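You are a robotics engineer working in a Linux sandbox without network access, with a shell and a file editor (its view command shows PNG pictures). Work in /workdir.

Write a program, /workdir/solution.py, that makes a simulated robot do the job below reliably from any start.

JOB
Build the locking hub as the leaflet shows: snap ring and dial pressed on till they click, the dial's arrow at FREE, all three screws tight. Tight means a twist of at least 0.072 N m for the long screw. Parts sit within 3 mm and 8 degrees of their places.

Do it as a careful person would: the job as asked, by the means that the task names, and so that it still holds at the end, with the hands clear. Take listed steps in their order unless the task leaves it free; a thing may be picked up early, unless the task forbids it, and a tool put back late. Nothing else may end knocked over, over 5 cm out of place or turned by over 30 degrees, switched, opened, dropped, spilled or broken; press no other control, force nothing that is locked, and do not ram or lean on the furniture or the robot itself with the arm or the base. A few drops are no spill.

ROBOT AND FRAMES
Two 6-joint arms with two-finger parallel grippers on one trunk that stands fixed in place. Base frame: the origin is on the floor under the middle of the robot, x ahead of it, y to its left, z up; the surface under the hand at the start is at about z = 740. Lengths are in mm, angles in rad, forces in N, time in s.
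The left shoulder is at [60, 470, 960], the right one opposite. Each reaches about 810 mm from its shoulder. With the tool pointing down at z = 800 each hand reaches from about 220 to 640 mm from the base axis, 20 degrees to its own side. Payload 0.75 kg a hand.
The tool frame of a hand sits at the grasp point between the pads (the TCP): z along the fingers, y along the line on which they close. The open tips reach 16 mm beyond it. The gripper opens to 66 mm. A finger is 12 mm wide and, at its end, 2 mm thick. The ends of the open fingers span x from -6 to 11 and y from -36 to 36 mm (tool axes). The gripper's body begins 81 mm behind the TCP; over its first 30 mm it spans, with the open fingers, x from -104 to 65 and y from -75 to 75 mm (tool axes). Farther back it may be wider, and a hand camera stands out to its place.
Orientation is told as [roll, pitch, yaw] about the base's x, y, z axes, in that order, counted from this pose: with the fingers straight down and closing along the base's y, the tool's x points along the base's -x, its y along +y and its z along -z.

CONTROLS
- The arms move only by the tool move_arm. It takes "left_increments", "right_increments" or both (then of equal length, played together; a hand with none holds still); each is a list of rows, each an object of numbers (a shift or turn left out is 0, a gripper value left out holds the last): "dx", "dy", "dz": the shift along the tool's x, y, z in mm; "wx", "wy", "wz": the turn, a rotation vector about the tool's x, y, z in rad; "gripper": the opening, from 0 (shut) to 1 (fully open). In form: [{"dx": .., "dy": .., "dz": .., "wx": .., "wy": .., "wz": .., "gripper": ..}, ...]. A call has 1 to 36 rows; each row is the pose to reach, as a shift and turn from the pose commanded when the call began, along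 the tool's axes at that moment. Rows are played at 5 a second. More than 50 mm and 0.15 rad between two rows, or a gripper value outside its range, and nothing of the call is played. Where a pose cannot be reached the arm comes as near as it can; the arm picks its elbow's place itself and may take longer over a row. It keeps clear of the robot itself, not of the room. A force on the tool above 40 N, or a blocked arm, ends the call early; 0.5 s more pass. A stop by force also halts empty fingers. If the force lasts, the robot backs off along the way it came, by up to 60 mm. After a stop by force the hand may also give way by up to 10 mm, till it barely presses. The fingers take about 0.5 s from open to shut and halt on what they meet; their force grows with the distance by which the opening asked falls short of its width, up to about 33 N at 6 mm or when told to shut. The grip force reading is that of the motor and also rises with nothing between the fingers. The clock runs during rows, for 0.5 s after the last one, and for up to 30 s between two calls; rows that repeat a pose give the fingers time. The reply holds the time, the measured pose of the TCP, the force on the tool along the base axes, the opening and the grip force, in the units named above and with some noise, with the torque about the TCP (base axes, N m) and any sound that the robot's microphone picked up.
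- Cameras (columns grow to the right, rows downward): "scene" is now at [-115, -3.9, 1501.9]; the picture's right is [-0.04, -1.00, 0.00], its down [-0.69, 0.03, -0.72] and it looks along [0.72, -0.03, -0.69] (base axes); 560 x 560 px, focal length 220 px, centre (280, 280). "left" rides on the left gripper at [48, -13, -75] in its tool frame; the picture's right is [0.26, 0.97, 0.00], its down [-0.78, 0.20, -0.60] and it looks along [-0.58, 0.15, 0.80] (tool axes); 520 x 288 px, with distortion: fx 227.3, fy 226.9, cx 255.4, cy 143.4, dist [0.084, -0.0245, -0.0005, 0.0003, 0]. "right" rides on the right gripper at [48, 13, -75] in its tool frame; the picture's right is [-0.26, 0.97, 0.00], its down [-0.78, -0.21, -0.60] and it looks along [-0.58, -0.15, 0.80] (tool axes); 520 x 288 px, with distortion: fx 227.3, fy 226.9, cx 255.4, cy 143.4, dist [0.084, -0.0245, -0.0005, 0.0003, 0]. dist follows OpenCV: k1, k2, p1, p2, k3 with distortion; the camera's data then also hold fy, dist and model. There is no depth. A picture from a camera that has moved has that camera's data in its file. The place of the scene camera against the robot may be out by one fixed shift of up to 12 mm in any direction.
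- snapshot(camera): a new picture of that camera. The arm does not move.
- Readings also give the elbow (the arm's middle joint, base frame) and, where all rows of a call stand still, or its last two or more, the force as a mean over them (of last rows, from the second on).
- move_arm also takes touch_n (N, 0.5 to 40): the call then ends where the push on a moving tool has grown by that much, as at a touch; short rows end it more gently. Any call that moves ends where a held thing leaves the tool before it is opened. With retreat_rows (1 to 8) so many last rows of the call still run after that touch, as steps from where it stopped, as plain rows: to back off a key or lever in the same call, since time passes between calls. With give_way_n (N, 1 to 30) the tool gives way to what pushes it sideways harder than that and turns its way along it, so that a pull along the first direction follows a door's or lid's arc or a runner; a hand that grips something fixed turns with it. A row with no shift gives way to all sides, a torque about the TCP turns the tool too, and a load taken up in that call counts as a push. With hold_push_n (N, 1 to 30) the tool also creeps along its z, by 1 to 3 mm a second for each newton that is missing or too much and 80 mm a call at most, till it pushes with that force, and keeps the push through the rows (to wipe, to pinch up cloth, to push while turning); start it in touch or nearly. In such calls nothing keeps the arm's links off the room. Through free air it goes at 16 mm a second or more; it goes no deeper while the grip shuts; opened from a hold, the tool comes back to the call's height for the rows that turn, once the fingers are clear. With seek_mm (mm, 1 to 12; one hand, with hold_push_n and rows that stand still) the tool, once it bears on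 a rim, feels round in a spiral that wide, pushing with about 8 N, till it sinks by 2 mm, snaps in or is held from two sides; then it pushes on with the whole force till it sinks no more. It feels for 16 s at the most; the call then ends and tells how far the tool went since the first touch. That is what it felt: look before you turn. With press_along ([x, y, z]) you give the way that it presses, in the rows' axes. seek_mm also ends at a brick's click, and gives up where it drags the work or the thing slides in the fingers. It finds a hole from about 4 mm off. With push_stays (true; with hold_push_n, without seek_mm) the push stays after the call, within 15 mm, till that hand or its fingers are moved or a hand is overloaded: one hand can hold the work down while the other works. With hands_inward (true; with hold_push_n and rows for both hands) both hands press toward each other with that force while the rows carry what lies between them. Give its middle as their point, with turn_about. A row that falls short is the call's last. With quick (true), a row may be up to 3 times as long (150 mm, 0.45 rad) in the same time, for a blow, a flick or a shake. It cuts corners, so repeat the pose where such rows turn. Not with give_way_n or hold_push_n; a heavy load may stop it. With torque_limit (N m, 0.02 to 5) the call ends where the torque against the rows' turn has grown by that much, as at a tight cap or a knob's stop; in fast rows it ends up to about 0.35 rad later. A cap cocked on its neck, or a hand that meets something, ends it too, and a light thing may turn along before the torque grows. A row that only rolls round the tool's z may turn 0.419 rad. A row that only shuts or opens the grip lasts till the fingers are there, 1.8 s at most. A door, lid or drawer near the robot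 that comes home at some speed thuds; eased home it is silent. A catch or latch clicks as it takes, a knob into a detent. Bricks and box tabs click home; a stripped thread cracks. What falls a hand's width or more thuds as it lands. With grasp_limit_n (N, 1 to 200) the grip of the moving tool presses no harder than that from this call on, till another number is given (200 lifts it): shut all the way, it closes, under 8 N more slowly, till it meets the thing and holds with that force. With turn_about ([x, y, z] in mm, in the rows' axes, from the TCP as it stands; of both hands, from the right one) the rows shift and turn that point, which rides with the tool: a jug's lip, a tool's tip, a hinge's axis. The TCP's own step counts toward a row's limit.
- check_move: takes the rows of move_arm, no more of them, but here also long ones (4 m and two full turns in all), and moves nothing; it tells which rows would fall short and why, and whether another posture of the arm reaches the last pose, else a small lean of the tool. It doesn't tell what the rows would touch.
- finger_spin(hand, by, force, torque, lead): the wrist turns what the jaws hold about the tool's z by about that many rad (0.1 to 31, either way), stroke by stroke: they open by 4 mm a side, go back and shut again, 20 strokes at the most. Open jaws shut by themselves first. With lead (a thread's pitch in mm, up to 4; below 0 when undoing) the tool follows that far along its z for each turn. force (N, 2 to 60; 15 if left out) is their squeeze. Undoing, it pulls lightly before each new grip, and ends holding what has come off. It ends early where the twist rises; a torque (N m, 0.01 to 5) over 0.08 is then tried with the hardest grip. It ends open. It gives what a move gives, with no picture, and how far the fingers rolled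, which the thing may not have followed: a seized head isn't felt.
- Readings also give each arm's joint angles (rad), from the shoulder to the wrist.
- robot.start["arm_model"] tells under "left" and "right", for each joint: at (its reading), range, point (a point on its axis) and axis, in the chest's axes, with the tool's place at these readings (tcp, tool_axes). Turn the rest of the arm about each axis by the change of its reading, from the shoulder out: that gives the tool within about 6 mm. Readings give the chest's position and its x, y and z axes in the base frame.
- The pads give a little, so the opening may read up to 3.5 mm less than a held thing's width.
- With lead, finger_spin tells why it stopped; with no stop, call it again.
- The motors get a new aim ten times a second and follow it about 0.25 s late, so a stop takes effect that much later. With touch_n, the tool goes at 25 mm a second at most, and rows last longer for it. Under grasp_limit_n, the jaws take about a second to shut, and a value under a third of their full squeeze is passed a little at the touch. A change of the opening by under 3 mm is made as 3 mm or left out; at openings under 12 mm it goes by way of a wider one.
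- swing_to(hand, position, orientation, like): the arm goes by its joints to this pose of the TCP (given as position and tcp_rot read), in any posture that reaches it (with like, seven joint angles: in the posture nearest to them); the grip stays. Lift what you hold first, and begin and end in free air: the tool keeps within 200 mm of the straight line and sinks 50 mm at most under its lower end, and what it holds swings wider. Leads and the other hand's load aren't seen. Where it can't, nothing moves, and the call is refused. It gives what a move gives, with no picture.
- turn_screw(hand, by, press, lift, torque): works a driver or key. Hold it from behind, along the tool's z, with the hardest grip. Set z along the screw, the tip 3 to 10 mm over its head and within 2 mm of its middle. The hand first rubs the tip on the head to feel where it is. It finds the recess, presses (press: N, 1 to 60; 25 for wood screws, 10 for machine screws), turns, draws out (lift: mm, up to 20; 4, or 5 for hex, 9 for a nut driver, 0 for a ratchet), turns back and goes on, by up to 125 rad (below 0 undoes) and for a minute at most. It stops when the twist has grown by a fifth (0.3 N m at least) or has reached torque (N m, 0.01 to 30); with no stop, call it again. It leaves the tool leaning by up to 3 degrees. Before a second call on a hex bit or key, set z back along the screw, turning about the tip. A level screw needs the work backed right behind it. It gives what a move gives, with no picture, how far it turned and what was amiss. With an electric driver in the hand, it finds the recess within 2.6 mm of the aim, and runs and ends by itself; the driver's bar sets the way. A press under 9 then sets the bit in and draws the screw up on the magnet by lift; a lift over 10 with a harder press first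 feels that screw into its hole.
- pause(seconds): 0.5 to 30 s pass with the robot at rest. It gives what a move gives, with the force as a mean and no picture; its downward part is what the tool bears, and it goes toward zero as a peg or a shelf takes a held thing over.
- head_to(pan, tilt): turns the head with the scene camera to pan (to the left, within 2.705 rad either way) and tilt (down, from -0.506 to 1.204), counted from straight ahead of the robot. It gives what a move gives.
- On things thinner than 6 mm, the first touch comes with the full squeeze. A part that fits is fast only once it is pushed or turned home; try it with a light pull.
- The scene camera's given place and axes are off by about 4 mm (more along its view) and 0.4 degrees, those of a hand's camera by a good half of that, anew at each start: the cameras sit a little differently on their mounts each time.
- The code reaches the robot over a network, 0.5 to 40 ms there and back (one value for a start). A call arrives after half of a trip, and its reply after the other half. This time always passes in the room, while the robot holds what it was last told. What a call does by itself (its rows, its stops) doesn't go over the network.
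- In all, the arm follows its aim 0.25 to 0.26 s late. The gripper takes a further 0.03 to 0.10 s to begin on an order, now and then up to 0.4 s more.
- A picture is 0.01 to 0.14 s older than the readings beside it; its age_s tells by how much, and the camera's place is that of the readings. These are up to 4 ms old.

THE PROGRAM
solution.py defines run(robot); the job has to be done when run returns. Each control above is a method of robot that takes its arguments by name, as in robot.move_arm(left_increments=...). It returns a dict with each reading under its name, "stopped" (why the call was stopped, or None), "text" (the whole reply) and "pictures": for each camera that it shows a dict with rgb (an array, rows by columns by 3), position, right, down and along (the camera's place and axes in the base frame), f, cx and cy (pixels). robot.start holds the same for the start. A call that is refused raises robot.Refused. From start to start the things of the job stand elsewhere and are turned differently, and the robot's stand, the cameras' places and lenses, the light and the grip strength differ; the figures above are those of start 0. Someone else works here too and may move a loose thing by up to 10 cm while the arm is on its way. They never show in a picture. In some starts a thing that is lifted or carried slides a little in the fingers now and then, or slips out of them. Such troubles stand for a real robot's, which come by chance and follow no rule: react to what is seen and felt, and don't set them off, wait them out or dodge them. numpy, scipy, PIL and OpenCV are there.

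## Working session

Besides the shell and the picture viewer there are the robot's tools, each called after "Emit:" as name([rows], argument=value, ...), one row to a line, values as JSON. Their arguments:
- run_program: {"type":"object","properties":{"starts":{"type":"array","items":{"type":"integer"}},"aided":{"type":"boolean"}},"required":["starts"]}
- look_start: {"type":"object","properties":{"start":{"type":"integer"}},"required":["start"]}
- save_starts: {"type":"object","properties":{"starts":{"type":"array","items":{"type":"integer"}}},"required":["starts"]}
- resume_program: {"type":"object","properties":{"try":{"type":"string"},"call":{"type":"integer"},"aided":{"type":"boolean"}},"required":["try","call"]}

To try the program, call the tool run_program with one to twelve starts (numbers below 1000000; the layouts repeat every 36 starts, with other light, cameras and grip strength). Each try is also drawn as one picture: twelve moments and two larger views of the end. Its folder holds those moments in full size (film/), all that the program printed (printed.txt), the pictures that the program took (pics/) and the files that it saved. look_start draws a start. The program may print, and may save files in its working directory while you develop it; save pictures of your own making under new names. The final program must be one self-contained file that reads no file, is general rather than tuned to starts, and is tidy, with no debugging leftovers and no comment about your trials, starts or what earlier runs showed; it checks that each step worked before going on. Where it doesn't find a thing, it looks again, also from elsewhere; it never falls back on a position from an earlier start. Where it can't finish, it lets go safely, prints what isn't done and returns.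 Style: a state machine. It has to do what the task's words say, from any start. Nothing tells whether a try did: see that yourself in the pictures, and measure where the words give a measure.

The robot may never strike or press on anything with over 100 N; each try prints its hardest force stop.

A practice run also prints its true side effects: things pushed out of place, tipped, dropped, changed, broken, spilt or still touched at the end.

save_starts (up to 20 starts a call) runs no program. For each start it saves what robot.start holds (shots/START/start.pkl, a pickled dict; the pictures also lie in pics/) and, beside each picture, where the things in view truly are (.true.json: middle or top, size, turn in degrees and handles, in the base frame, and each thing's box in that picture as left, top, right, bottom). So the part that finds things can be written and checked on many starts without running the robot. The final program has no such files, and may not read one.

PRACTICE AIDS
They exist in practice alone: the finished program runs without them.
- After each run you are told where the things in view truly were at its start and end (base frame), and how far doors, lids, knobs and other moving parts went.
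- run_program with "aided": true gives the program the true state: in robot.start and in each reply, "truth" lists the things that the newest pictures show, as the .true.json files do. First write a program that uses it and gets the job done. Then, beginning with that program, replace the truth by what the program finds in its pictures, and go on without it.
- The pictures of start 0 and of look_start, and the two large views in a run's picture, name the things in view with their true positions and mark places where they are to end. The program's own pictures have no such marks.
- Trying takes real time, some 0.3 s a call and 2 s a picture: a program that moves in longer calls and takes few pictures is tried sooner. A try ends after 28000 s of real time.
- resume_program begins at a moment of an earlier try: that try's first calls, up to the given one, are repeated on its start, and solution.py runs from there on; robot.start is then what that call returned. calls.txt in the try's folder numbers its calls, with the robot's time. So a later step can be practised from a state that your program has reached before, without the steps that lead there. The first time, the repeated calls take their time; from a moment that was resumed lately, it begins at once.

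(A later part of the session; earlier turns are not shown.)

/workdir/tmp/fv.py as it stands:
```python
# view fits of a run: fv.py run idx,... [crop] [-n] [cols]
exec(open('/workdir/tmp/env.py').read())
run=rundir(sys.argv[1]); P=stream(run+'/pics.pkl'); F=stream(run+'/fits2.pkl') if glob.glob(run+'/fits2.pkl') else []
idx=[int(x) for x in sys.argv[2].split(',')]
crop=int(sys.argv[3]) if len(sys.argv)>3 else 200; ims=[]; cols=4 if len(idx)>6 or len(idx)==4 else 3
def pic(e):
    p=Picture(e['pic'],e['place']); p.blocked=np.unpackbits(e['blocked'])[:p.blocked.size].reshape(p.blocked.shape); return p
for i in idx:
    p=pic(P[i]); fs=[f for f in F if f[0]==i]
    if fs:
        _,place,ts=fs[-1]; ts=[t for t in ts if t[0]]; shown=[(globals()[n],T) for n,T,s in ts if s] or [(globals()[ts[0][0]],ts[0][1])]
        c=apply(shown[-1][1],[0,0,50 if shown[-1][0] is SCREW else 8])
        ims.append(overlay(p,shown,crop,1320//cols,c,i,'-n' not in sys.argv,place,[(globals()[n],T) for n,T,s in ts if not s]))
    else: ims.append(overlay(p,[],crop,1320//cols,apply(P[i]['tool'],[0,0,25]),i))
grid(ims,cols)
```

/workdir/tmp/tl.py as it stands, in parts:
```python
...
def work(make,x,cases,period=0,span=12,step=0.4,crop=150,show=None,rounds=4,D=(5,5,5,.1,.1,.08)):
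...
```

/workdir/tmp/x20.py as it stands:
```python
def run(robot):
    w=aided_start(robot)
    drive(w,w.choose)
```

Emit:
run_program(starts=[3,2,7,9,0,4], aided=true)

```text
start 3: the program ran to its end; ended at 1941 s after 997 calls; force stops 2, the hardest at 40 N; side effects: none; picture: runs/045_start3/film.png
truly, at the start (base frame, mm): dowel pin middle [574.0, 271.0, 753.0], turned 44.0 degrees; bronze thrust washer middle [405.0, 168.0, 766.0], turned -84.0 degrees; drive gear middle [452.0, 366.0, 750.0], turned -138.0 degrees; return spring middle [330.0, -8.0, 753.0], turned 2.0 degrees; hub body middle [341.0, -113.0, 757.0], turned 13.0 degrees; clutch ring middle [423.0, -403.0, 747.0], turned -84.0 degrees; nylon cam middle [466.0, -228.0, 753.0], turned -14.0 degrees; hub cover middle [589.0, -146.0, 750.0], turned -107.0 degrees; snap ring middle [407.0, 98.0, 767.0], turned -84.0 degrees; long screw middle [632.0, 231.0, 784.0], turned -84.0 degrees; long screw middle [637.0, 191.0, 784.0], turned -84.0 degrees; long screw middle [641.0, 152.0, 784.0], turned -84.0 degrees; hub dial middle [651.0, -344.0, 752.0], turned 173.0 degrees; gear board middle [441.0, 162.0, 753.0], turned -84.0 degrees; stubby screwdriver middle [598.0, -251.0, 794.0], turned -99.0 degrees; screwdriver holder middle [597.0, -246.0, 760.0], turned -93.0 degrees
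truly, at the end (base frame, mm): hub body middle [495.0, -15.0, 787.0], turned -90.0 degrees; nylon cam middle [495.0, -16.0, 818.0], turned -93.0 degrees; hub cover middle [496.0, -15.0, 814.0], turned -90.0 degrees; long screw middle [532.0, -15.0, 796.0], turned -116.0 degrees; long screw middle [471.0, 14.0, 796.0], turned -97.0 degrees; long screw middle [471.0, -44.0, 796.0], turned -113.0 degrees; hub dial middle [651.0, -344.0, 752.0], turned 173.0 degrees; stubby screwdriver middle [624.0, -250.0, 787.0], turned -15.0 degrees; screwdriver holder middle [597.0, -247.0, 760.0], turned -93.0 degrees; hub leaflet middle [812.0, -56.0, 873.0], turned -85.0 degrees; gear board middle [441.0, 162.0, 753.0], turned -84.0 degrees
too many troubles

start 2: the program ran to its end; ended at 679 s after 457 calls; force stops 0; side effects: none; picture: runs/045_start2/film.png
truly, at the start (base frame, mm): dowel pin middle [393.0, 91.0, 761.0], turned 17.0 degrees; dowel pin middle [602.0, 339.0, 753.0], turned 128.0 degrees; bronze thrust washer middle [304.0, 326.0, 766.0], turned -90.0 degrees; drive gear middle [332.0, 462.0, 750.0], turned 33.0 degrees; return spring middle [310.0, 24.0, 753.0], turned -15.0 degrees; hub body middle [314.0, 142.0, 757.0], turned 170.0 degrees; clutch ring middle [381.0, -191.0, 747.0], turned -105.0 degrees; nylon cam middle [369.0, -295.0, 753.0], turned -64.0 degrees; hub cover middle [560.0, 71.0, 750.0], turned 133.0 degrees; snap ring middle [299.0, 256.0, 767.0], turned -90.0 degrees; long screw middle [522.0, 193.0, 784.0], turned -89.0 degrees; hub dial middle [487.0, -211.0, 752.0], turned -167.0 degrees; stubby screwdriver middle [515.0, -96.0, 794.0], turned -66.0 degrees; screwdriver holder middle [512.0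, -93.0, 760.0], turned -59.0 degrees; gear board middle [339.0, 316.0, 753.0], turned -90.0 degrees; long screw holder middle [522.0, 233.0, 766.0], turned -89.0 degrees
truly, at the end (base frame, mm): dowel pin middle [472.0, 112.0, 772.0], turned -95.0 degrees; dowel pin middle [472.0, 59.0, 772.0], turned 151.0 degrees; bronze thrust washer middle [445.0, 85.0, 772.0], turned -89.0 degrees; drive gear middle [445.0, 85.0, 784.0], turned -89.0 degrees; return spring middle [310.0, 24.0, 753.0], turned -15.0 degrees; hub body middle [314.0, 142.0, 757.0], turned 170.0 degrees; clutch ring middle [381.0, -191.0, 747.0], turned -105.0 degrees; nylon cam middle [369.0, -295.0, 753.0], turned -64.0 degrees; hub cover middle [560.0, 71.0, 750.0], turned 133.0 degrees; snap ring middle [299.0, 256.0, 767.0], turned -90.0 degrees; long screw middle [522.0, 233.0, 784.0], turned -89.0 degrees; hub dial middle [487.0, -211.0, 752.0], turned -167.0 degrees; long screw holder middle [522.0, 233.0, 766.0], turned -89.0 degrees; stubby screwdriver middle [515.0, -96.0, 794.0], turned -66.0 degrees; screwdriver holder middle [512.0, -93.0, 760.0], turned -59.0 degrees; gear board middle [339.0, 316.0, 753.0], turned -90.0 degrees
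too many troubles

start 7: the program ran to its end; ended at 578 s after 400 calls; force stops 0; side effects: none; picture: runs/045_start7/film.png
truly, at the start (base frame, mm): dowel pin middle [319.0, 434.0, 753.0], turned 81.0 degrees; dowel pin middle [613.0, 174.0, 753.0], turned -57.0 degrees; bronze thrust washer middle [419.0, 346.0, 766.0], turned -90.0 degrees; drive gear middle [392.0, 88.0, 750.0], turned -167.0 degrees; return spring middle [407.0, 167.0, 753.0], turned 106.0 degrees; hub body middle [366.0, 3.0, 757.0], turned 5.0 degrees; clutch ring middle [403.0, -115.0, 747.0], turned 7.0 degrees; nylon cam middle [458.0, -269.0, 753.0], turned 125.0 degrees; hub cover middle [553.0, -3.0, 750.0], turned 40.0 degrees; snap ring middle [415.0, 276.0, 767.0], turned -90.0 degrees; long screw middle [618.0, 342.0, 784.0], turned -108.0 degrees; long screw middle [605.0, 304.0, 784.0], turned -108.0 degrees; long screw middle [593.0, 266.0, 784.0], turned -108.0 degrees; hub dial middle [542.0, -125.0, 752.0], turned -115.0 degrees; gear board middle [455.0, 337.0, 753.0], turned -90.0 degrees; stubby screwdriver middle [647.0, -158.0, 794.0], turned -78.0 degrees
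truly, at the end (base frame, mm): return spring middle [494.0, 134.0, 783.0], turned -91.0 degrees; hub body middle [496.0, 136.0, 787.0], turned -90.0 degrees; clutch ring middle [496.0, 136.0, 803.0], turned 91.0 degrees; nylon cam middle [458.0, -269.0, 753.0], turned 125.0 degrees; hub cover middle [553.0, -3.0, 750.0], turned 40.0 degrees; snap ring middle [495.0, 135.0, 798.0], turned -89.0 degrees; long screw middle [618.0, 342.0, 784.0], turned -108.0 degrees; long screw middle [605.0, 304.0, 784.0], turned -108.0 degrees; long screw middle [593.0, 266.0, 784.0], turned -108.0 degrees; stubby screwdriver middle [647.0, -158.0, 794.0], turned -78.0 degrees; screwdriver holder middle [644.0, -154.0, 760.0], turned -72.0 degrees; gear board middle [454.0, 337.0, 753.0], turned -90.0 degrees; long screw holder middle [605.0, 304.0, 766.0], turned -108.0 degrees
too many troubles

start 9: the program ran to its end; ended at 1392 s after 835 calls; force stops 4, the hardest at 46 N; side effects: none; picture: runs/045_start9/film.png
truly, at the start (base frame, mm): dowel pin middle [529.0, 403.0, 753.0], turned 177.0 degrees; dowel pin middle [682.0, 215.0, 753.0], turned 69.0 degrees; bronze thrust washer middle [436.0, 285.0, 766.0], turned -92.0 degrees; drive gear middle [412.0, 28.0, 750.0], turned -52.0 degrees; return spring middle [472.0, 133.0, 753.0], turned 32.0 degrees; hub body middle [451.0, -184.0, 757.0], turned -75.0 degrees; clutch ring middle [405.0, -306.0, 747.0], turned 58.0 degrees; nylon cam middle [590.0, -383.0, 753.0], turned 74.0 degrees; hub cover middle [661.0, -126.0, 750.0], turned 86.0 degrees; snap ring middle [429.0, 216.0, 767.0], turned -92.0 degrees; long screw middle [597.0, 320.0, 784.0], turned -85.0 degrees; long screw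 middle [601.0, 280.0, 784.0], turned -85.0 degrees; long screw middle [604.0, 240.0, 784.0], turned -85.0 degrees; hub dial middle [519.0, -293.0, 752.0], turned -135.0 degrees; gear board middle [470.0, 274.0, 753.0], turned -92.0 degrees; long screw holder middle [601.0, 280.0, 766.0], turned -85.0 degrees
truly, at the end (base frame, mm): hub body middle [545.0, 35.0, 787.0], turned -91.0 degrees; nylon cam middle [545.0, 35.0, 818.0], turned 8.0 degrees; hub cover middle [544.0, 35.0, 814.0], turned -90.0 degrees; long screw middle [582.0, 35.0, 796.0], turned -74.0 degrees; hub dial middle [519.0, -293.0, 752.0], turned -135.0 degrees; long screw holder middle [600.0, 280.0, 766.0], turned -85.0 degrees; gear board middle [470.0, 274.0, 753.0], turned -92.0 degrees; hub leaflet middle [876.0, -2.0, 873.0], turned -95.0 degrees; stubby screwdriver middle [639.0, -283.0, 794.0], turned -83.0 degrees; screwdriver holder middle [637.0, -279.0, 760.0], turned -77.0 degrees
too many troubles

start 0: the program ran to its end; ended at 1115 s after 741 calls; force stops 0; side effects: hub screw2 is still touched; picture: runs/045_start0/film.png
truly, at the start (base frame, mm): dowel pin middle [429.0, 261.0, 765.0], turned 70.0 degrees; bronze thrust washer middle [386.0, 173.0, 766.0], turned -90.0 degrees; drive gear middle [331.0, 19.0, 750.0], turned -38.0 degrees; return spring middle [363.0, 305.0, 753.0], turned -169.0 degrees; hub body middle [412.0, -252.0, 757.0], turned -100.0 degrees; clutch ring middle [359.0, -393.0, 747.0], turned 104.0 degrees; nylon cam middle [481.0, -543.0, 753.0], turned -22.0 degrees; hub cover middle [598.0, -135.0, 750.0], turned -37.0 degrees; snap ring middle [381.0, 103.0, 767.0], turned -90.0 degrees; long screw middle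 [627.0, 186.0, 784.0], turned -76.0 degrees; long screw middle [637.0, 148.0, 784.0], turned -76.0 degrees; long screw middle [647.0, 109.0, 784.0], turned -76.0 degrees; hub dial middle [506.0, -432.0, 752.0], turned -170.0 degrees; gear board middle [421.0, 163.0, 753.0], turned -90.0 degrees; long screw holder middle [637.0, 148.0, 766.0], turned -76.0 degrees
truly, at the end (base frame, mm): hub body middle [495.0, -66.0, 787.0], turned -89.0 degrees; nylon cam middle [495.0, -65.0, 818.0], turned -94.0 degrees; hub cover middle [496.0, -64.0, 814.0], turned -90.0 degrees; long screw middle [533.0, -65.0, 801.0], turned -28.0 degrees; long screw middle [471.0, -36.0, 801.0], turned -115.0 degrees; long screw middle [472.0, -92.0, 842.0], turned -91.0 degrees; hub dial middle [506.0, -432.0, 752.0], turned -170.0 degrees; stubby screwdriver middle [605.0, -362.0, 794.0], turned -63.0 degrees; screwdriver holder middle [602.0, -360.0, 760.0], turned -56.0 degrees; gear board middle [421.0, 163.0, 753.0], turned -90.0 degrees; long screw holder middle [635.0, 149.0, 766.0], turned -75.0 degrees; hub leaflet middle [848.0, -37.0, 873.0], turned -89.0 degrees
too many troubles

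start 4: the program ran to its end; ended at 759 s after 530 calls; force stops 0; side effects: none; picture: runs/045_start4/film.png
truly, at the start (base frame, mm): dowel pin middle [286.0, 100.0, 753.0], turned -134.0 degrees; dowel pin middle [522.0, 220.0, 753.0], turned -13.0 degrees; bronze thrust washer middle [407.0, 183.0, 766.0], turned -90.0 degrees; drive gear middle [316.0, 332.0, 750.0], turned 74.0 degrees; return spring middle [387.0, -7.0, 753.0], turned -116.0 degrees; hub body middle [608.0, -170.0, 757.0], turned 66.0 degrees; clutch ring middle [358.0, -200.0, 747.0], turned 105.0 degrees; nylon cam middle [443.0, -437.0, 753.0], turned 44.0 degrees; hub cover middle [623.0, 7.0, 750.0], turned -13.0 degrees; snap ring middle [401.0, 113.0, 767.0], turned -90.0 degrees; long screw middle [608.0, 235.0, 784.0], turned -86.0 degrees; long screw middle [611.0, 195.0, 784.0], turned -86.0 degrees; long screw middle [614.0, 155.0, 784.0], turned -86.0 degrees; hub dial middle [480.0, -160.0, 752.0], turned 131.0 degrees; gear board middle [442.0, 173.0, 753.0], turned -90.0 degrees
truly, at the end (base frame, mm): hub body middle [495.0, -16.0, 787.0], turned -90.0 degrees; clutch ring middle [495.0, -15.0, 803.0], turned -89.0 degrees; nylon cam middle [496.0, -14.0, 818.0], turned -79.0 degrees; hub cover middle [623.0, 7.0, 750.0], turned -13.0 degrees; hub dial middle [480.0, -160.0, 752.0], turned 131.0 degrees; stubby screwdriver middle [556.0, -339.0, 794.0], turned -59.0 degrees; screwdriver holder middle [552.0, -336.0, 760.0], turned -53.0 degrees; gear board middle [442.0, 173.0, 753.0], turned -90.0 degrees; long screw holder middle [611.0, 195.0, 766.0], turned -86.0 degrees
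too many troubles
```

```bash
cd /workdir
for s in 3 2 7 9 0 4; do echo "##### $s"; grep -n "TROUBLE\|^== c\|JUDGE\|SEARCH\|END\|TIGHTEN\|tight \|stowed" runs/045_start$s/dbg.txt | cut -c1-150 | awk '{printf "%s | ", $0} END {print ""}' | sed 's/ call [0-9]* t / t/g; s/ real [0-9]*//g; s/== //g' | cut -c1-1900; done
```

```text
##### 3
54:  JUDGE not seated [-0.   0.2  1.5  1.   0.8 -0. ] | 64:c1 t119 | 97:  JUDGE not seated [ 0.4 -0.5  1.7 -0.8 -0.2 -0. ] | 107:c2 t194 | 130:c3 t244 | 157:c4 t297 | 178:  JUDGE not seated [ 0.6 -0.2  2.1  0.7 -5.1  0. ] | 186:c5 t356 | 209:c6 t413 | 242:c7 t481 | 264:c8 t536 | 285:c9 t583 | 319:c10 t662 | 349:c11 t726 | 379:c12 t783 | 414:c13 t846 | 518:TIGHTEN 10 arc 110 from 98 [1 1 1 1 1 1 1 1 1 1 1 1 1 1 1 1 1 1] TRUE 471 -44 z764..828 yaw -24 tilt 0 | 537:   tight True TRUE 532 -15 z764..828 yaw -26 tilt 0 | 538:c13t t1679 | 539:TIGHTEN 11 arc 124 from 114 [1 1 1 1 1 1 1 1 1 1 1 1 1 1 1 1 1 1] TRUE 471 14 z764..828 yaw -7 tilt 0 | 573:TROUBLE the hand was stopped on its way | 628:   stowed TRUE 624 -250 z735..838 yaw 75 tilt 86 | 631:TROUBLE the stubby screwdriver is not where it was | 632:SEARCH stubby screwdriver [ 617. -247.  743.] TRUE 624 -250 z735..838 yaw 75 tilt 86 | 635:TROUBLE the stubby screwdriver is not where it was | 636:SEARCH stubby screwdriver [ 617. -247.  743.] TRUE 624 -250 z735..838 yaw 75 tilt 86 | 639:TROUBLE the stubby screwdriver is not where it was | 640:SEARCH stubby screwdriver [ 617. -247.  743.] TRUE 624 -250 z735..838 yaw 75 tilt 86 | 643:TROUBLE the stubby screwdriver is not where it was | 644:SEARCH stubby screwdriver [ 617. -247.  743.] TRUE 624 -250 z735..838 yaw 75 tilt 86 | 647:TROUBLE the stubby screwdriver is not where it was | 
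##### 2
74:  JUDGE not seated [ 0.3  0.5  3.4 -2.3  1.3 -0. ] | 84:c1 t182 | 144:TROUBLE the dowel pin does not go in | 162:TROUBLE the hand was stopped on its way | 171:TROUBLE the dowel pin is not where it was | 172:SEARCH dowel pin [263.  71. 740.] TRUE 263 71 z740..766 yaw 2 tilt 0 | 175:TROUBLE the hand was stopped on its way | 176:SEARCH dowel pin [263.  71. 740.] TRUE 263 71 z740..766 yaw 2 tilt 0 | 179:TROUBLE the dowel pin is not where it was | 180:SEARCH dowel pin [263.  71. 740.] TRUE 263 71 z740..766 yaw 2 tilt 0 | 242:  JUDGE not seated [ 0.1  0.3  1.7 -0.7  0.   0. ] | 252:c2 t537 | 274:c3 t591 | 310:  JUDGE not seated [-0.1 -0.3  4.8  0.9 -3.4  0.1] | 313:TROUBLE the hand was stopped on its way | 
##### 7
62:  JUDGE not seated [ 0.2  0.5  3.  -0.9  2.1 -0. ] | 72:c1 t127 | 99:  JUDGE not seated [ 0.2 -0.1  6.5  1.5 -1.4 -0. ] | 109:c2 t197 | 132:c3 t251 | 156:c4 t300 | 176:  JUDGE not seated [0.5 0.7 1.1 3.8 0.4 0. ] | 184:c5 t354 | 208:c6 t412 | 229:c7 t474 | 250:c8 t524 | 257:TROUBLE the fingers missed the nylon cam | 258:SEARCH nylon cam [ 458. -269.  740.] TRUE 458 -269 z740..766 yaw 215 tilt 0 | 262:TROUBLE the hand was stopped on its way | 265:TROUBLE the hand was stopped on its way | 268:TROUBLE the hand was stopped on its way | 271:TROUBLE the hand was stopped on its way | 274:TROUBLE the hand was stopped on its way | 
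##### 9
53:  JUDGE not seated [ 0.6 -0.5  5.9  4.5  4.5 -0. ] | 63:c1 t125 | 66:TROUBLE the dowel pin is not where it was | 67:SEARCH dowel pin [682. 215. 740.] TRUE 572 61 z759..786 yaw -1 tilt 6 | 90:  JUDGE not seated [-0.2 -0.3  4.1 -1.1  1.7 -0. ] | 100:c2 t206 | 129:c3 t264 | 156:c4 t308 | 176:  JUDGE not seated [ 0.6 -0.7  1.2  0.4 -2.6 -0. ] | 185:c5 t366 | 208:c6 t418 | 234:c7 t470 | 254:c8 t513 | 276:c9 t568 | 322:TROUBLE the hub cover is not seen on the hub | 323:SEARCH hub cover [405.   0. 740.] TRUE 405 0 z740..760 yaw -1 tilt 0 | 366:TROUBLE the hub cover does not go in | 374:TROUBLE the hub cover is not where it was | 375:SEARCH hub cover [406.   2. 740.] TRUE 406 2 z740..760 yaw 0 tilt 0 | 395:c10 t917 | 423:c11 t975 | 454:c12 t1039 | 488:c13 t1100 | 491:TROUBLE the hub is not seen from the side | 492:SEARCH long screw [589.5  35.  764. ] TRUE 521 6 z769..833 yaw 10 tilt 0 | 537:TROUBLE the fingers do not get hold of the screw | 
##### 0
50:  JUDGE not seated [ 0.7 -0.9  4.4  2.9  1.3 -0. ] | 60:c1 t133 | 91:  JUDGE not seated [-0.5  0.1  4.  -0.9  0.4  0. ] | 101:c2 t209 | 123:c3 t265 | 127:TROUBLE the two views of the drive gear do not agree | 128:SEARCH drive gear [298. -62. 740.] TRUE 298 -62 z740..760 yaw 51 tilt 0 | 136:TROUBLE the hand did not come up freely | 137:SEARCH drive gear [304. -61. 740.] TRUE 304 -61 z740..760 yaw 51 tilt 0 | 160:c4 t367 | 192:TROUBLE the hand met something on its way down | 206:  JUDGE not seated [ 0.9 -0.4  1.5  0.2 -3.9  0. ] | 213:c5 t475 | 236:c6 t538 | 258:c7 t592 | 281:c8 t661 | 302:c9 t720 | 322:c10 t774 | 326:TROUBLE the two views of the long screw do not agree | 327:SEARCH long screw [627. 186. 752.] TRUE 637 148 z752..816 yaw 14 tilt 0 | 355:c11 t859 | 410:TROUBLE the long screw does not go in | 439:c12 t1018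 | 491:TROUBLE the long screw does not go in | 
##### 4
52:  JUDGE not seated [ 0.1  0.9  8.   0.1 -2.  -0. ] | 62:c1 t124 | 89:  JUDGE not seated [ 0.2 -0.5  1.6 -0.8 -0.4  0. ] | 99:c2 t188 | 129:c3 t245 | 155:c4 t294 | 202:  JUDGE not seated [ 0.4  0.3  1.  -1.7 -0.9  0. ] | 211:c5 t408 | 234:c6 t463 | 255:TROUBLE the hand did not come up freely | 256:SEARCH hub body [ 353. -361.  740.] TRUE 353 -361 z740..774 yaw -2 tilt 0 | 289:c7 t608 | 322:c8 t674 | 344:c9 t726 | 345:TROUBLE no hand can take the hub cover | 346:SEARCH hub cover [623.   7. 740.] TRUE 623 7 z740..760 yaw 77 tilt 0 | 347:TROUBLE no hand can take the hub cover | 348:SEARCH hub cover [623.   7. 740.] TRUE 623 7 z740..760 yaw 77 tilt 0 | 349:TROUBLE no hand can take the hub cover | 350:SEARCH hub cover [623.   7. 740.] TRUE 623 7 z740..760 yaw 77 tilt 0 | 351:TROUBLE no hand can take the hub cover | 352:SEARCH hub cover [623.   7. 740.] TRUE 623 7 z740..760 yaw 77 tilt 0 | 353:TROUBLE no hand can take the hub cover | 
```

```bash
cd /workdir && for s in 3 2 7 9 0 4; do grep "^== " runs/045_start$s/dbg.txt | tail -1; ls -l --time-style=full-iso runs/045_start$s/dbg.txt runs/045_start$s/ck_c0.pkl runs/045_start$s/ck_h0.pkl 2>/dev/null | awk '{print $7,$9}' | tr '\n' ' '; echo; done; sed -n 286,320p runs/045_start3/dbg.txt | cut -c1-240
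```

```text
== c13t call 836 t 1679 real 6051
13:44:57.180209730 runs/045_start3/ck_h0.pkl 15:31:50.863921699 runs/045_start3/dbg.txt 
== n3 call 456 t 676 real 817
13:45:01.292209546 runs/045_start2/ck_h0.pkl 13:57:32.414103502 runs/045_start2/dbg.txt 
== c8 call 361 t 524 real 638
13:45:00.452209583 runs/045_start7/ck_h0.pkl 13:55:13.180182066 runs/045_start7/dbg.txt 
== r10 call 835 t 1392 real 2967
13:45:05.204209370 runs/045_start9/ck_h0.pkl 14:33:33.528078760 runs/045_start9/dbg.txt 
== h12 call 686 t 1038 real 1502
13:45:05.852209341 runs/045_start0/ck_h0.pkl 14:13:37.976132451 runs/045_start0/dbg.txt 
== c9 call 509 t 726 real 959
13:44:59.514148249 runs/045_start4/ck_h0.pkl 14:00:25.880168023 runs/045_start4/dbg.txt 
PLAN hub cover right worth 1.83 lean 0.35 heading 50 turn 0 None False t 583
  first pic 112 score 0.87 [ 5.  -5.  -0.9  0.1 -0.3 -0.3] TRUE 589 -146 z740..760 yaw -17 tilt 0
  second pic 113 score [0.86 0.85] [-0.5  0.4  0.9 -0.1  0.2  0.1] [ 591.96 -151.7   740.08]
   approach 4 [-0.47  0.35 -0.34]
  miss [-0.94  0.33 -2.29]
  width 40.5 force 32.6
  hand pics [114] part [0.63] hub [] w 40.2 slid [ 0.5  0.9 -0.2  1.9 -0.7  1.6]
== h9 call 428 t 610 real 747
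  hub left pic 115 score 0.68 [ 0.26  0.2  -0.26  0.23 -0.03  0.2 ]
  calibrated 20 rms 1.46 [-0.55  0.34 -0.11  2.57 -1.43 -1.28 -0.59 -5.93  5.14] [-0.28  0.11  0.12  1.64 -2.28 -4.42 -1.66 -7.41  5.77] [497. -22.]
  hand pics [116, 117] part [0.68 0.65] hub [0.85 0.73 0.78 0.71 0.   0.47 0.   0.56] w 40.2 slid [-0.   0.2 -0.1  0.5 -0.8 -0.7]
    off [-0.4 -0.3 62.5  0.  -0.8 -0.6] cams [ 0.6  0.  -0.4  0.2  0.1  0.1] [ 0.2  0.  -0.  -0.  -0.  -0. ] TRUE 496 -15 z830..852 yaw -1 tilt 1
   approach 2 [ 0.54  0.26 -0.45]
    stroke [ 1.36 -0.05  1.82]
    push 0 [ 1.63 -0.26  1.69] F [1. 0. 3.] w 40.2 
    push 3 [ 1.53 -0.28  1.61] F [-6.  1.  5.] w 40.2 
  hand pics [118, 119] part [0.77 0.66] hub [0.78 0.71 0.82 0.72 0.   0.54 0.   0.09] w 40.2 slid [ 0.2  0.1  0.   0.2 -0.7 -0.4]
    off [ 1.5  1.2 50.8  0.4 -1.3 -0.4] cams [0.  0.3 0.2 0.2 0.1 0.1] [ 0.   0.2  0.  -0.  -0.   0. ] TRUE 498 -13 z819..841 yaw 0 tilt 1
   approach 3 [ 0.37 -0.64 -0.99]
    stroke [ 0.74 -0.46  1.95]
    push 0 [ 0.8  -0.46  1.96] F [14.  0. -1.] w 39.8 
    push 3 [ 0.59 -0.65  1.91] F [ 5.  0. -3.] w 39.8 
  hand pics [120, 121] part [0.76 0.64] hub [0.8  0.72 0.8  0.7  0.   0.54 0.   0.29] w 39.8 slid [ 0.6  0.4  0.   1.1 -1.3  0. ]
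    off [ 1.6  0.1 50.9  1.6 -1.2  0.2] cams [ 0.2 -0.3 -0.  -0.   0.   0. ] [-0.1  0.   0.  -0.  -0.  -0. ] TRUE 498 -14 z818..842 yaw 0 tilt 2
   approach 3 [ 0.01  0.14 -1.23]
    stroke [0.38 0.15 1.61]
    push 0 [0.42 0.22 1.52] F [17. -0. -1.] w 39.8 
    push 3 [-0.49  0.39  1.85] F [ 5.  1. -2.] w 39.8 
  hand pics [122, 123] part [0.74 0.65] hub [0.79 0.7  0.72 0.7  0.   0.61 0.   0.19] w 39.8 slid [ 0.1  0.1 -0.   0.3 -0.2  0.2]
    off [-0.6 -0.3 50.8  0.6 -0.2 -0.3] cams [-0.1 -0.2 -0.   0.1  0.  -0.1] [ 0.1  0.2  0.1 -0.  -0.  -0. ] TRUE 496 -15 z820..840 yaw 0 tilt 0
== i9 call 460 t 654 real 877
  inspect pics [124, 125] part [0.83 0.76] hub [0.89 0.72 0.54 0.55 0.   0.   0.96 0.61] off [-0.2  0.5  0.8  0.2  0.   0.2] TRUE 496 -14 z804..824 yaw 0 tilt 0
== n9 call 467 t 662 real 888
== c10 call 467 t 662 real 888
PLAN long screw left worth 2.08 lean 0.66 heading -60 turn 0 None False t 662
```

```bash
cd /workdir && sed -n '321,349p;415,425p;440,452p;505,632p' runs/045_start3/dbg.txt | grep -v "^    push [03] " | cut -c1-215
```

```text
  first pic 126 score 0.63 [  4.7 -10.5  -0.2   0.1  -0.1  -0. ] TRUE 632 231 z752..816 yaw 6 tilt 0
  second pic 127 score [0.62 0.48] [-1.8  0.9  1.1  0.1  0.  -0.7] [635.92 221.74 752.89]
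   approach 2 [0.29 0.51 0.67]
  miss [-0.69 -0.58 -0.09]
  width 7.8 force 32.8
  hand pics [128] part [0.66] hub [] w 7.8 slid [ 0.5 -1.3 -0.6 -1.4 -0.3  0. ]
== h10 call 480 t 684 real 910
  hub right pic 129 score 0.71 [1.   1.16 0.45 0.32 0.06 0.15]
  calibrated 21 rms 1.45 [-0.55  0.34 -0.11  2.57 -1.43 -1.28 -0.59 -5.93  5.14] [-0.36 -0.    0.17  1.66 -2.33 -4.54 -2.11 -7.32  5.33] [497. -22.]
  hand pics [130, 131] part [0.75 0.87] hub [0.   0.75 0.   0.56 0.   0.   0.   0.77 0.   0.76] w 7.8 slid [-1.2  1.   0.1  0.7  0.9 -0. ]
    off [-0.4  3.4 63.9  1.1  0.8  0.2] cams [-0.6  0.6 -0.1 -0.1 -0.1  0. ] [-0.   0.   0.1 -0.  -0.   0. ] TRUE 534 -10 z835..899 yaw 1 tilt 1
   approach 3 [ 0.58  0.24 -0.69]
    stroke [ 0.42 -0.32 -3.75]
  hand pics [132, 133] part [0.74 0.75] hub [0.   0.77 0.   0.56 0.   0.   0.   0.72 0.85 0.74] w 7.8 slid [-1.2  1.4  0.2  0.9  0.9 -0. ]
    off [ 0.5  0.8 51.4  0.8  1.4  0.1] cams [ 1.8  0.2  0.9 -0.  -0.   0. ] [-0.  -0.2 -0.2  0.   0.  -0. ] TRUE 535 -13 z822..886 yaw 1 tilt 0
  hand pics [134, 135] part [0.68 0.8 ] hub [0.   0.76 0.   0.57 0.   0.   0.   0.73 0.76 0.74] w 7.8 slid [ 0.7  0.1  0.2  0.  -0.8 -0. ]
    off [ 0.7  1.8 43.  -0.2 -0.4  0.2] cams [ 0.2  0.5 -0.1 -0.  -0.   0. ] [ 0.3 -0.   0.1 -0.   0.  -0. ] TRUE 532 -14 z813..877 yaw 1 tilt 2
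  inspect pics [136, 137] part [0.65 0.55] hub [0.   0.77 0.   0.56 0.   0.   0.83 0.72 0.79 0.76] off [-0.2  0.1  0.1  0.9 -0.2 -0. ] TRUE 532 -15 z769..833 yaw 0 tilt 0
== n10 call 513 t 726 real 1004
== c11 call 513 t 726 real 1004
  stroke right lean 0.72 span 113
  hub left pic 164 score 0.61 [ 0.87 -0.94  0.73 -0.06  0.1  -0.17]
  calibrated 24 rms 1.47 [-0.45  0.21 -0.06  2.58 -1.41 -1.18 -0.17 -5.4   4.55] [-0.43 -0.09  0.2   1.67 -2.34 -4.61 -2.57 -7.19  5.02] [497. -22.]
   approach 1 [-0.09  0.27 -0.02]
    turn owed 45.2 m0 [-0.4  0.7  1.4] m1 [-0.4  0.8  1.8] w 7.8 F [-4. -4.  3.]
    turn owed 43.3 m0 [-0.5  1.4  1.6] m1 [-0.1  0.7  1.8] w 7.8 F [-9. -9.  4.]
    turn owed 41.4 m0 [0.1 1.6 1.5] m1 [0.5 0.5 2. ] w 7.8 F [ -7. -10.   4.]
    turn owed 39.5 m0 [-0.8  0.7  1.7] m1 [-0.8  0.7  1.9] w 7.7 F [ -9. -12.   6.]
    turn owed 37.6 m0 [0.2 1.  1.6] m1 [-0.5  0.7  1.8] w 7.8 F [-7. -9.  5.]
    turn owed 35.7 m0 [0.  0.7 1.5] m1 [-0.3  0.7  1.8] w 7.8 F [-9. -9.  7.]
    turn owed 33.8 m0 [0.2 1.4 1.8] m1 [-0.1  0.8  1.9] w 7.8 F [-5. -7.  6.]
    turn owed 5.3 m0 [0.6 0.7 1.7] m1 [-0.1  0.4  1.6] w 7.8 F [-5. -5. 14.]
    turn owed 3.5 m0 [0.4 1.  1.7] m1 [-1.6  0.7  2. ] w 7.8 F [-6. -3. 15.]
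    turn owed 1.6 m0 [0.3 1.  1.7] m1 [-1.1  0.7  1.9] w 7.8 F [-6. -4. 16.]
    turn owed -0.3 m0 [0.6 1.  1.8] m1 [-1.9  0.9  1.9] w 7.8 F [-7. -4. 16.]
    TRUE 532 -15 z764..828 yaw -8 tilt 0
== r10 call 664 t 1086 real 2864
  stroke left lean 0.28 span 117
  hub right pic 166 score 0.73 [-0.52  1.31 -1.49  0.17  0.08  0.33]
  calibrated 25 rms 1.52 [-0.45  0.21 -0.06  2.58 -1.41 -1.18 -0.17 -5.4   4.55] [-0.53 -0.06  0.18  1.71 -2.35 -4.72 -2.98 -6.88  5.19] [497. -22.]
   approach 4 [ 0.42 -0.62  0.92]
    turn owed 45.2 m0 [0.8 0.1 1. ] m1 [-0.5 -1.3  0.9] w 7.8 F [-9.  7. -0.]
    turn owed 43.3 m0 [-0.7 -1.   0.9] m1 [-0.2 -0.1  0.8] w 7.8 F [-11.  10.   1.]
    turn owed 41.4 m0 [ 0.5 -0.4  0.7] m1 [-0.1 -1.2  0.9] w 7.8 F [-11.  10.   1.]
    turn owed 2.5 m0 [ 2.4 -0.7  1. ] m1 [1.4 0.1 1.8] w 7.5 F [ -9. -11.   5.]
    turn owed 0.5 m0 [1.  0.2 1.3] m1 [0.7 0.1 1.8] w 7.5 F [ -9. -10.   6.]
    turn owed -1.5 m0 [ 0.2 -0.3  1.1] m1 [ 1.2 -0.   1.9] w 7.5 F [ -8. -10.   6.]
    TRUE 471 -44 z764..828 yaw -24 tilt 0
== r12 call 793 t 1607 real 5831
PLAN stubby screwdriver right worth 3.76 lean 0.80 heading 0 turn 0 None False t 1607
  first pic 170 score 0.83 [ 3.7 -7.8  2.8  0.2 -0.6  7.9] TRUE 598 -251 z745..843 yaw -9 tilt 84
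  second pic 171 score [0.81 0.75] [-1.   1.3  1.1  0.   0.2 -2.8] [ 601.44 -253.61  746.89]
   approach 1 [ 0.6  -0.28 -0.23]
  miss [ 0.14 -0.18 -0.46]
  width 30.9 force 32.8
  hand pics [172] part [0.72] hub [] w 30.9 slid [ 0.7  1.4  1.   1.3 -0.1 -0.5]
== d1 call 805 t 1624 real 5851
TIGHTEN 10 arc 110 from 98 [1 1 1 1 1 1 1 1 1 1 1 1 1 1 1 1 1 1] TRUE 471 -44 z764..828 yaw -24 tilt 0
  hub left pic 173 score 0.70 [-0.93 -0.25  0.61  0.26  0.02 -0.03]
  calibrated 27 rms 1.54 [-0.2   0.11 -0.08  2.53 -1.41 -0.9   0.71 -4.13  3.95] [-0.53 -0.06  0.18  1.71 -2.35 -4.72 -2.98 -6.88  5.19] [497. -22.]
  hub left pic 175 score 0.61 [-1.1  -1.28 -0.11 -0.31 -0.29  0.07]
  calibrated 28 rms 1.61 [-0.27  0.12 -0.04  2.55 -1.46 -1.    0.46 -4.34  4.23] [-0.53 -0.06  0.18  1.71 -2.35 -4.72 -2.98 -6.88  5.19] [497. -22.]
  hand pics [176, 174, 177] part [0.64 0.84 0.74] hub [0.   0.84 0.78 0.   0.49 0.39 0.   0.   0.   0.   0.77 0.69 0.   0.77 0.69] w 30.9 slid [-0.9  0.2 -0.3  0.   0.9 -0.1]
    off [-2.7 -0.1 66.9  0.4  1.2  0.1] cams [ 1.3 -2.1  2.9  0.  -0.  -0.1] [ 0.2 -0.2  0.   0.1 -0.   0. ] [ 0.1 -0.1 -0.   0.  -0.   0. ] TRUE 536 -17 z833..931 yaw 88 tilt 84
   approach 3 [-0.16  0.66 -1.84]
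    stroke [0.5  0.28 0.79]
  hub left pic 179 score 0.74 [ 0.67  1.5   0.18  0.23  0.6  -0.28]
  calibrated 29 rms 1.60 [-0.21  0.06 -0.04  2.53 -1.45 -0.92  0.66 -4.06  3.82] [-0.53 -0.06  0.18  1.71 -2.35 -4.72 -2.98 -6.88  5.19] [497. -22.]
  hand pics [180, 178, 181] part [0.67 0.7  0.85] hub [0.   0.78 0.88 0.   0.41 0.52 0.   0.   0.   0.   0.72 0.8  0.54 0.69 0.79] w 30.9 slid [ 0.1 -0.1 -0.1 -0.1 -0.1  0. ]
    off [ 0.3 -0.3 58.3 -0.4 -0.  -0.2] cams [ 1.1 -1.8  2.2  0.1 -0.1 -0.1] [-0.1 -0.2 -0.3  0.  -0.  -0. ] [0.3 0.  0.4 0.1 0.  0. ] TRUE 536 -15 z825..924 yaw 99 tilt 83
  [831] STOPPED: stopped in row 12 (right hand): the torque grew by the amount asked; the commanded pose is now the measured one
    swept from 98 to 62 tip [-1.1 -3.5 57.2] tq [0.22, -0.35, -0.09] F [-3. -2. -2.] w 30.9
  [833] STOPPED: stopped in row 3 (right hand): the torque grew by the amount asked; the commanded pose is now the measured one
    swept from 62 to 58 tip [ 0.  -0.4 57.2] tq [0.16, -0.34, -0.05] F [-2. -1. -2.] w 30.9
   tight True TRUE 532 -15 z764..828 yaw -26 tilt 0
== c13t call 836 t 1679 real 6051
TIGHTEN 11 arc 124 from 114 [1 1 1 1 1 1 1 1 1 1 1 1 1 1 1 1 1 1] TRUE 471 14 z764..828 yaw -7 tilt 0
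  hub left pic 183 score 0.74 [ 1.31 -0.2   0.09 -0.27 -0.32  0.25]
  calibrated 30 rms 1.59 [-0.16  0.07 -0.05  2.53 -1.45 -0.89  0.82 -3.79  3.86] [-0.53 -0.06  0.18  1.71 -2.35 -4.72 -2.98 -6.88  5.19] [497. -22.]
  hub left pic 185 score 0.69 [-0.86 -1.31 -1.04  0.28  0.08 -0.05]
  calibrated 31 rms 1.62 [-0.24  0.01 -0.04  2.56 -1.45 -1.03  0.43 -4.01  3.62] [-0.53 -0.06  0.18  1.71 -2.35 -4.72 -2.98 -6.88  5.19] [497. -22.]
  hand pics [186, 184, 187] part [0.53 0.68 0.43] hub [0.   0.81 0.81 0.   0.68 0.56 0.   0.   0.   0.   0.58 0.66 0.   0.7  0.7 ] w 30.9 slid [-0.2  1.1  0.7  0.9 -0.8 -0.7]
    off [ 0.7 -0.5 75.   0.2 -1.1 -0.6] cams [ 0.1 -1.8 -0.1  0.2  0.   0. ] [-0.2 -0.2  0.1  0.   0.   0. ] [-0.1 -0.1  0.3  0.  -0.   0. ] TRUE 476 16 z843..944 yaw 138 tilt 83
   approach 2 [ 0.04 -0.65  0.67]
    stroke [-0.    0.29 -0.56]
  hub left pic 189 score 0.75 [ 0.97  1.21  1.34 -0.32 -0.06 -0.15]
  calibrated 32 rms 1.61 [-0.25  0.03 -0.06  2.57 -1.46 -1.04  0.31 -4.    3.65] [-0.53 -0.06  0.18  1.71 -2.35 -4.72 -2.98 -6.88  5.19] [497. -22.]
  hand pics [190, 188, 191] part [0.68 0.7  0.57] hub [0.   0.79 0.86 0.   0.59 0.63 0.   0.   0.   0.   0.57 0.59 0.   0.7  0.75] w 30.9 slid [ 5.4 -1.3 -0.1 -1.  -3.5 -0.2]
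    off [ 2.5 -0.5 61.  -2.1 -3.8 -0.1] cams [-2.6 -2.4  1.   0.2 -0.2  0.1] [-0.  -0.  -0.2 -0.  -0.  -0. ] [ 0.3 -0.7  1.  -0.1  0.  -0. ] TRUE 478 14 z828..929 yaw 135 tilt 82
   approach 2 [-0.14  0.19 -0.31]
    stroke [ 1.06  0.04 -2.23]
  hub left pic 193 score 0.70 [-0.78 -2.36  0.06  0.17  0.19  0.05]
  calibrated 33 rms 1.64 [-0.33 -0.01 -0.07  2.57 -1.46 -1.14 -0.13 -4.19  3.41] [-0.53 -0.06  0.18  1.71 -2.35 -4.72 -2.98 -6.88  5.19] [497. -22.]
  hand pics [194, 192, 195] part [0.18 0.44 0.2 ] hub [0.   0.84 0.8  0.   0.63 0.55 0.   0.   0.   0.   0.53 0.55 0.   0.76 0.72] w 31.0 slid [-1.9 -1.4  1.  -0.9  0.8  0. ]
    off [-2.3 -5.9 48.9  0.2  0.4 -0.3] cams [ 0.4  0.   0.9  0.1  0.  -0. ] [-0.2  0.8 -0.5  0.  -0.   0. ] [-0.1 -0.2  0.2 -0.  -0.   0. ] TRUE 474 26 z819..920 yaw 202 tilt 90
   approach 0 [ 0.25 -0.3   0.93]
    stroke [ 0.52  0.32 -3.05]
  hub left pic 197 score 0.76 [ 1.09  1.84  0.47 -0.14 -0.11  0.  ]
  calibrated 34 rms 1.64 [-0.31  0.01 -0.09  2.56 -1.47 -1.11 -0.13 -4.11  3.51] [-0.53 -0.06  0.18  1.71 -2.35 -4.72 -2.98 -6.88  5.19] [497. -22.]
  hand pics [198, 196, 199] part [0.16 0.17 0.29] hub [0.   0.8  0.85 0.   0.58 0.62 0.   0.   0.   0.   0.63 0.57 0.   0.72 0.76] w 30.9 slid [ 8.2 -0.5 -0.4 -0.5 -6.3 -0.3]
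    off [ 5.9  0.8 51.5 -0.5 -6.5 -0. ] cams [-0.8  0.1  0.2 -0.  -0.   0. ] [-0.1  0.  -0.3 -0.  -0.  -0. ] [ 0.1  0.4  0.4  0.  -0.  -0. ] TRUE 468 21 z822..923 yaw 200 tilt 89
   approach 2 [-0.32  0.35  1.27]
    stroke [ 0.5  -0.46 -2.84]
  hub left pic 201 score 0.70 [-0.7  -1.21 -0.1   0.28  0.12  0.22]
  calibrated 35 rms 1.66 [-0.36 -0.03 -0.08  2.58 -1.46 -1.2  -0.35 -4.17  3.31] [-0.53 -0.06  0.18  1.71 -2.35 -4.72 -2.98 -6.88  5.19] [497. -22.]
  hand pics [202, 200, 203] part [0.17 0.28 0.2 ] hub [0.   0.84 0.8  0.   0.63 0.59 0.   0.   0.   0.   0.61 0.5  0.9  0.77 0.69] w 30.7 slid [ 6.1  0.3  0.5  0.6 -4.3  0.3]
    off [ 5.4 -1.1 48.1 -0.3 -5.4 -0. ] cams [ 0.4  1.1  0.2 -0.   0.1 -0.1] [-0.1 -0.1 -0.4 -0.   0.   0. ] [-0.1 -0.   0.1 -0.  -0.   0. ] TRUE 467 23 z821..920 yaw 201 tilt 89
   approach 0 [ 0.48 -0.2  -0.47]
    stroke [ 0.94  0.16 -2.62]
  [889] STOPPED: stopped in row 22 (right hand): the force on the tool passed its limit at 40 N (the readings are from after the stop); the commanded pose is now the m
TROUBLE the hand was stopped on its way
  hand pics [205] part [0.21] hub [] w 30.7 slid [ 15.7  -0.2  -0.2  -0.2 -10.7   0. ]
   approach 1 [-0.26 -0.6  -0.46]
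   approach 0 [ 0.28  0.62 -0.29]
   approach 1 [-0.19 -0.07 -0.59]
   approach 1 [0.51 0.18 0.67]
   approach 2 [-0.5   0.04  0.63]
   approach 1 [-0.54  0.09  0.79]
   approach 0 [-0.09 -0.11 -0.32]
   approach 1 [ 0.22 -0.53 -0.26]
   approach 3 [-0.78  0.47 -0.73]
   stowed TRUE 624 -250 z735..838 yaw 75 tilt 86
PLAN stubby screwdriver right worth 3.03 lean 0.60 heading 0 turn 0 None False t 1883
  first pic 207 score 0.31 [  4.1   3.3  -1.7  -0.    0.1 -27.5] TRUE 624 -250 z735..838 yaw 75 tilt 86
TROUBLE the stubby screwdriver is not where it was
SEARCH stubby screwdriver [ 617. -247.  743.] TRUE 624 -250 z735..838 yaw 75 tilt 86
```

```bash
cd /workdir && grep "^== " runs/045_start3/dbg.txt | tail -16 | awk '{printf "%s t%s r%s | ", $2,$6,$8}'; echo; python3 tmp/fv.py 045_start3 180,181,186,184,187,190,191,194 230
```

```text
n9 t662 r888 | c10 t662 r888 | h10 t684 r910 | n10 t726 r1004 | c11 t726 r1004 | h11 t744 r1022 | n11 t783 r1093 | c12 t783 r1093 | h12 t801 r1111 | n12 t846 r1224 | c13 t846 r1224 | r10 t1086 r2864 | r11 t1350 r4144 | r12 t1607 r5831 | d1 t1624 r5851 | c13t t1679 r6051 | 
```

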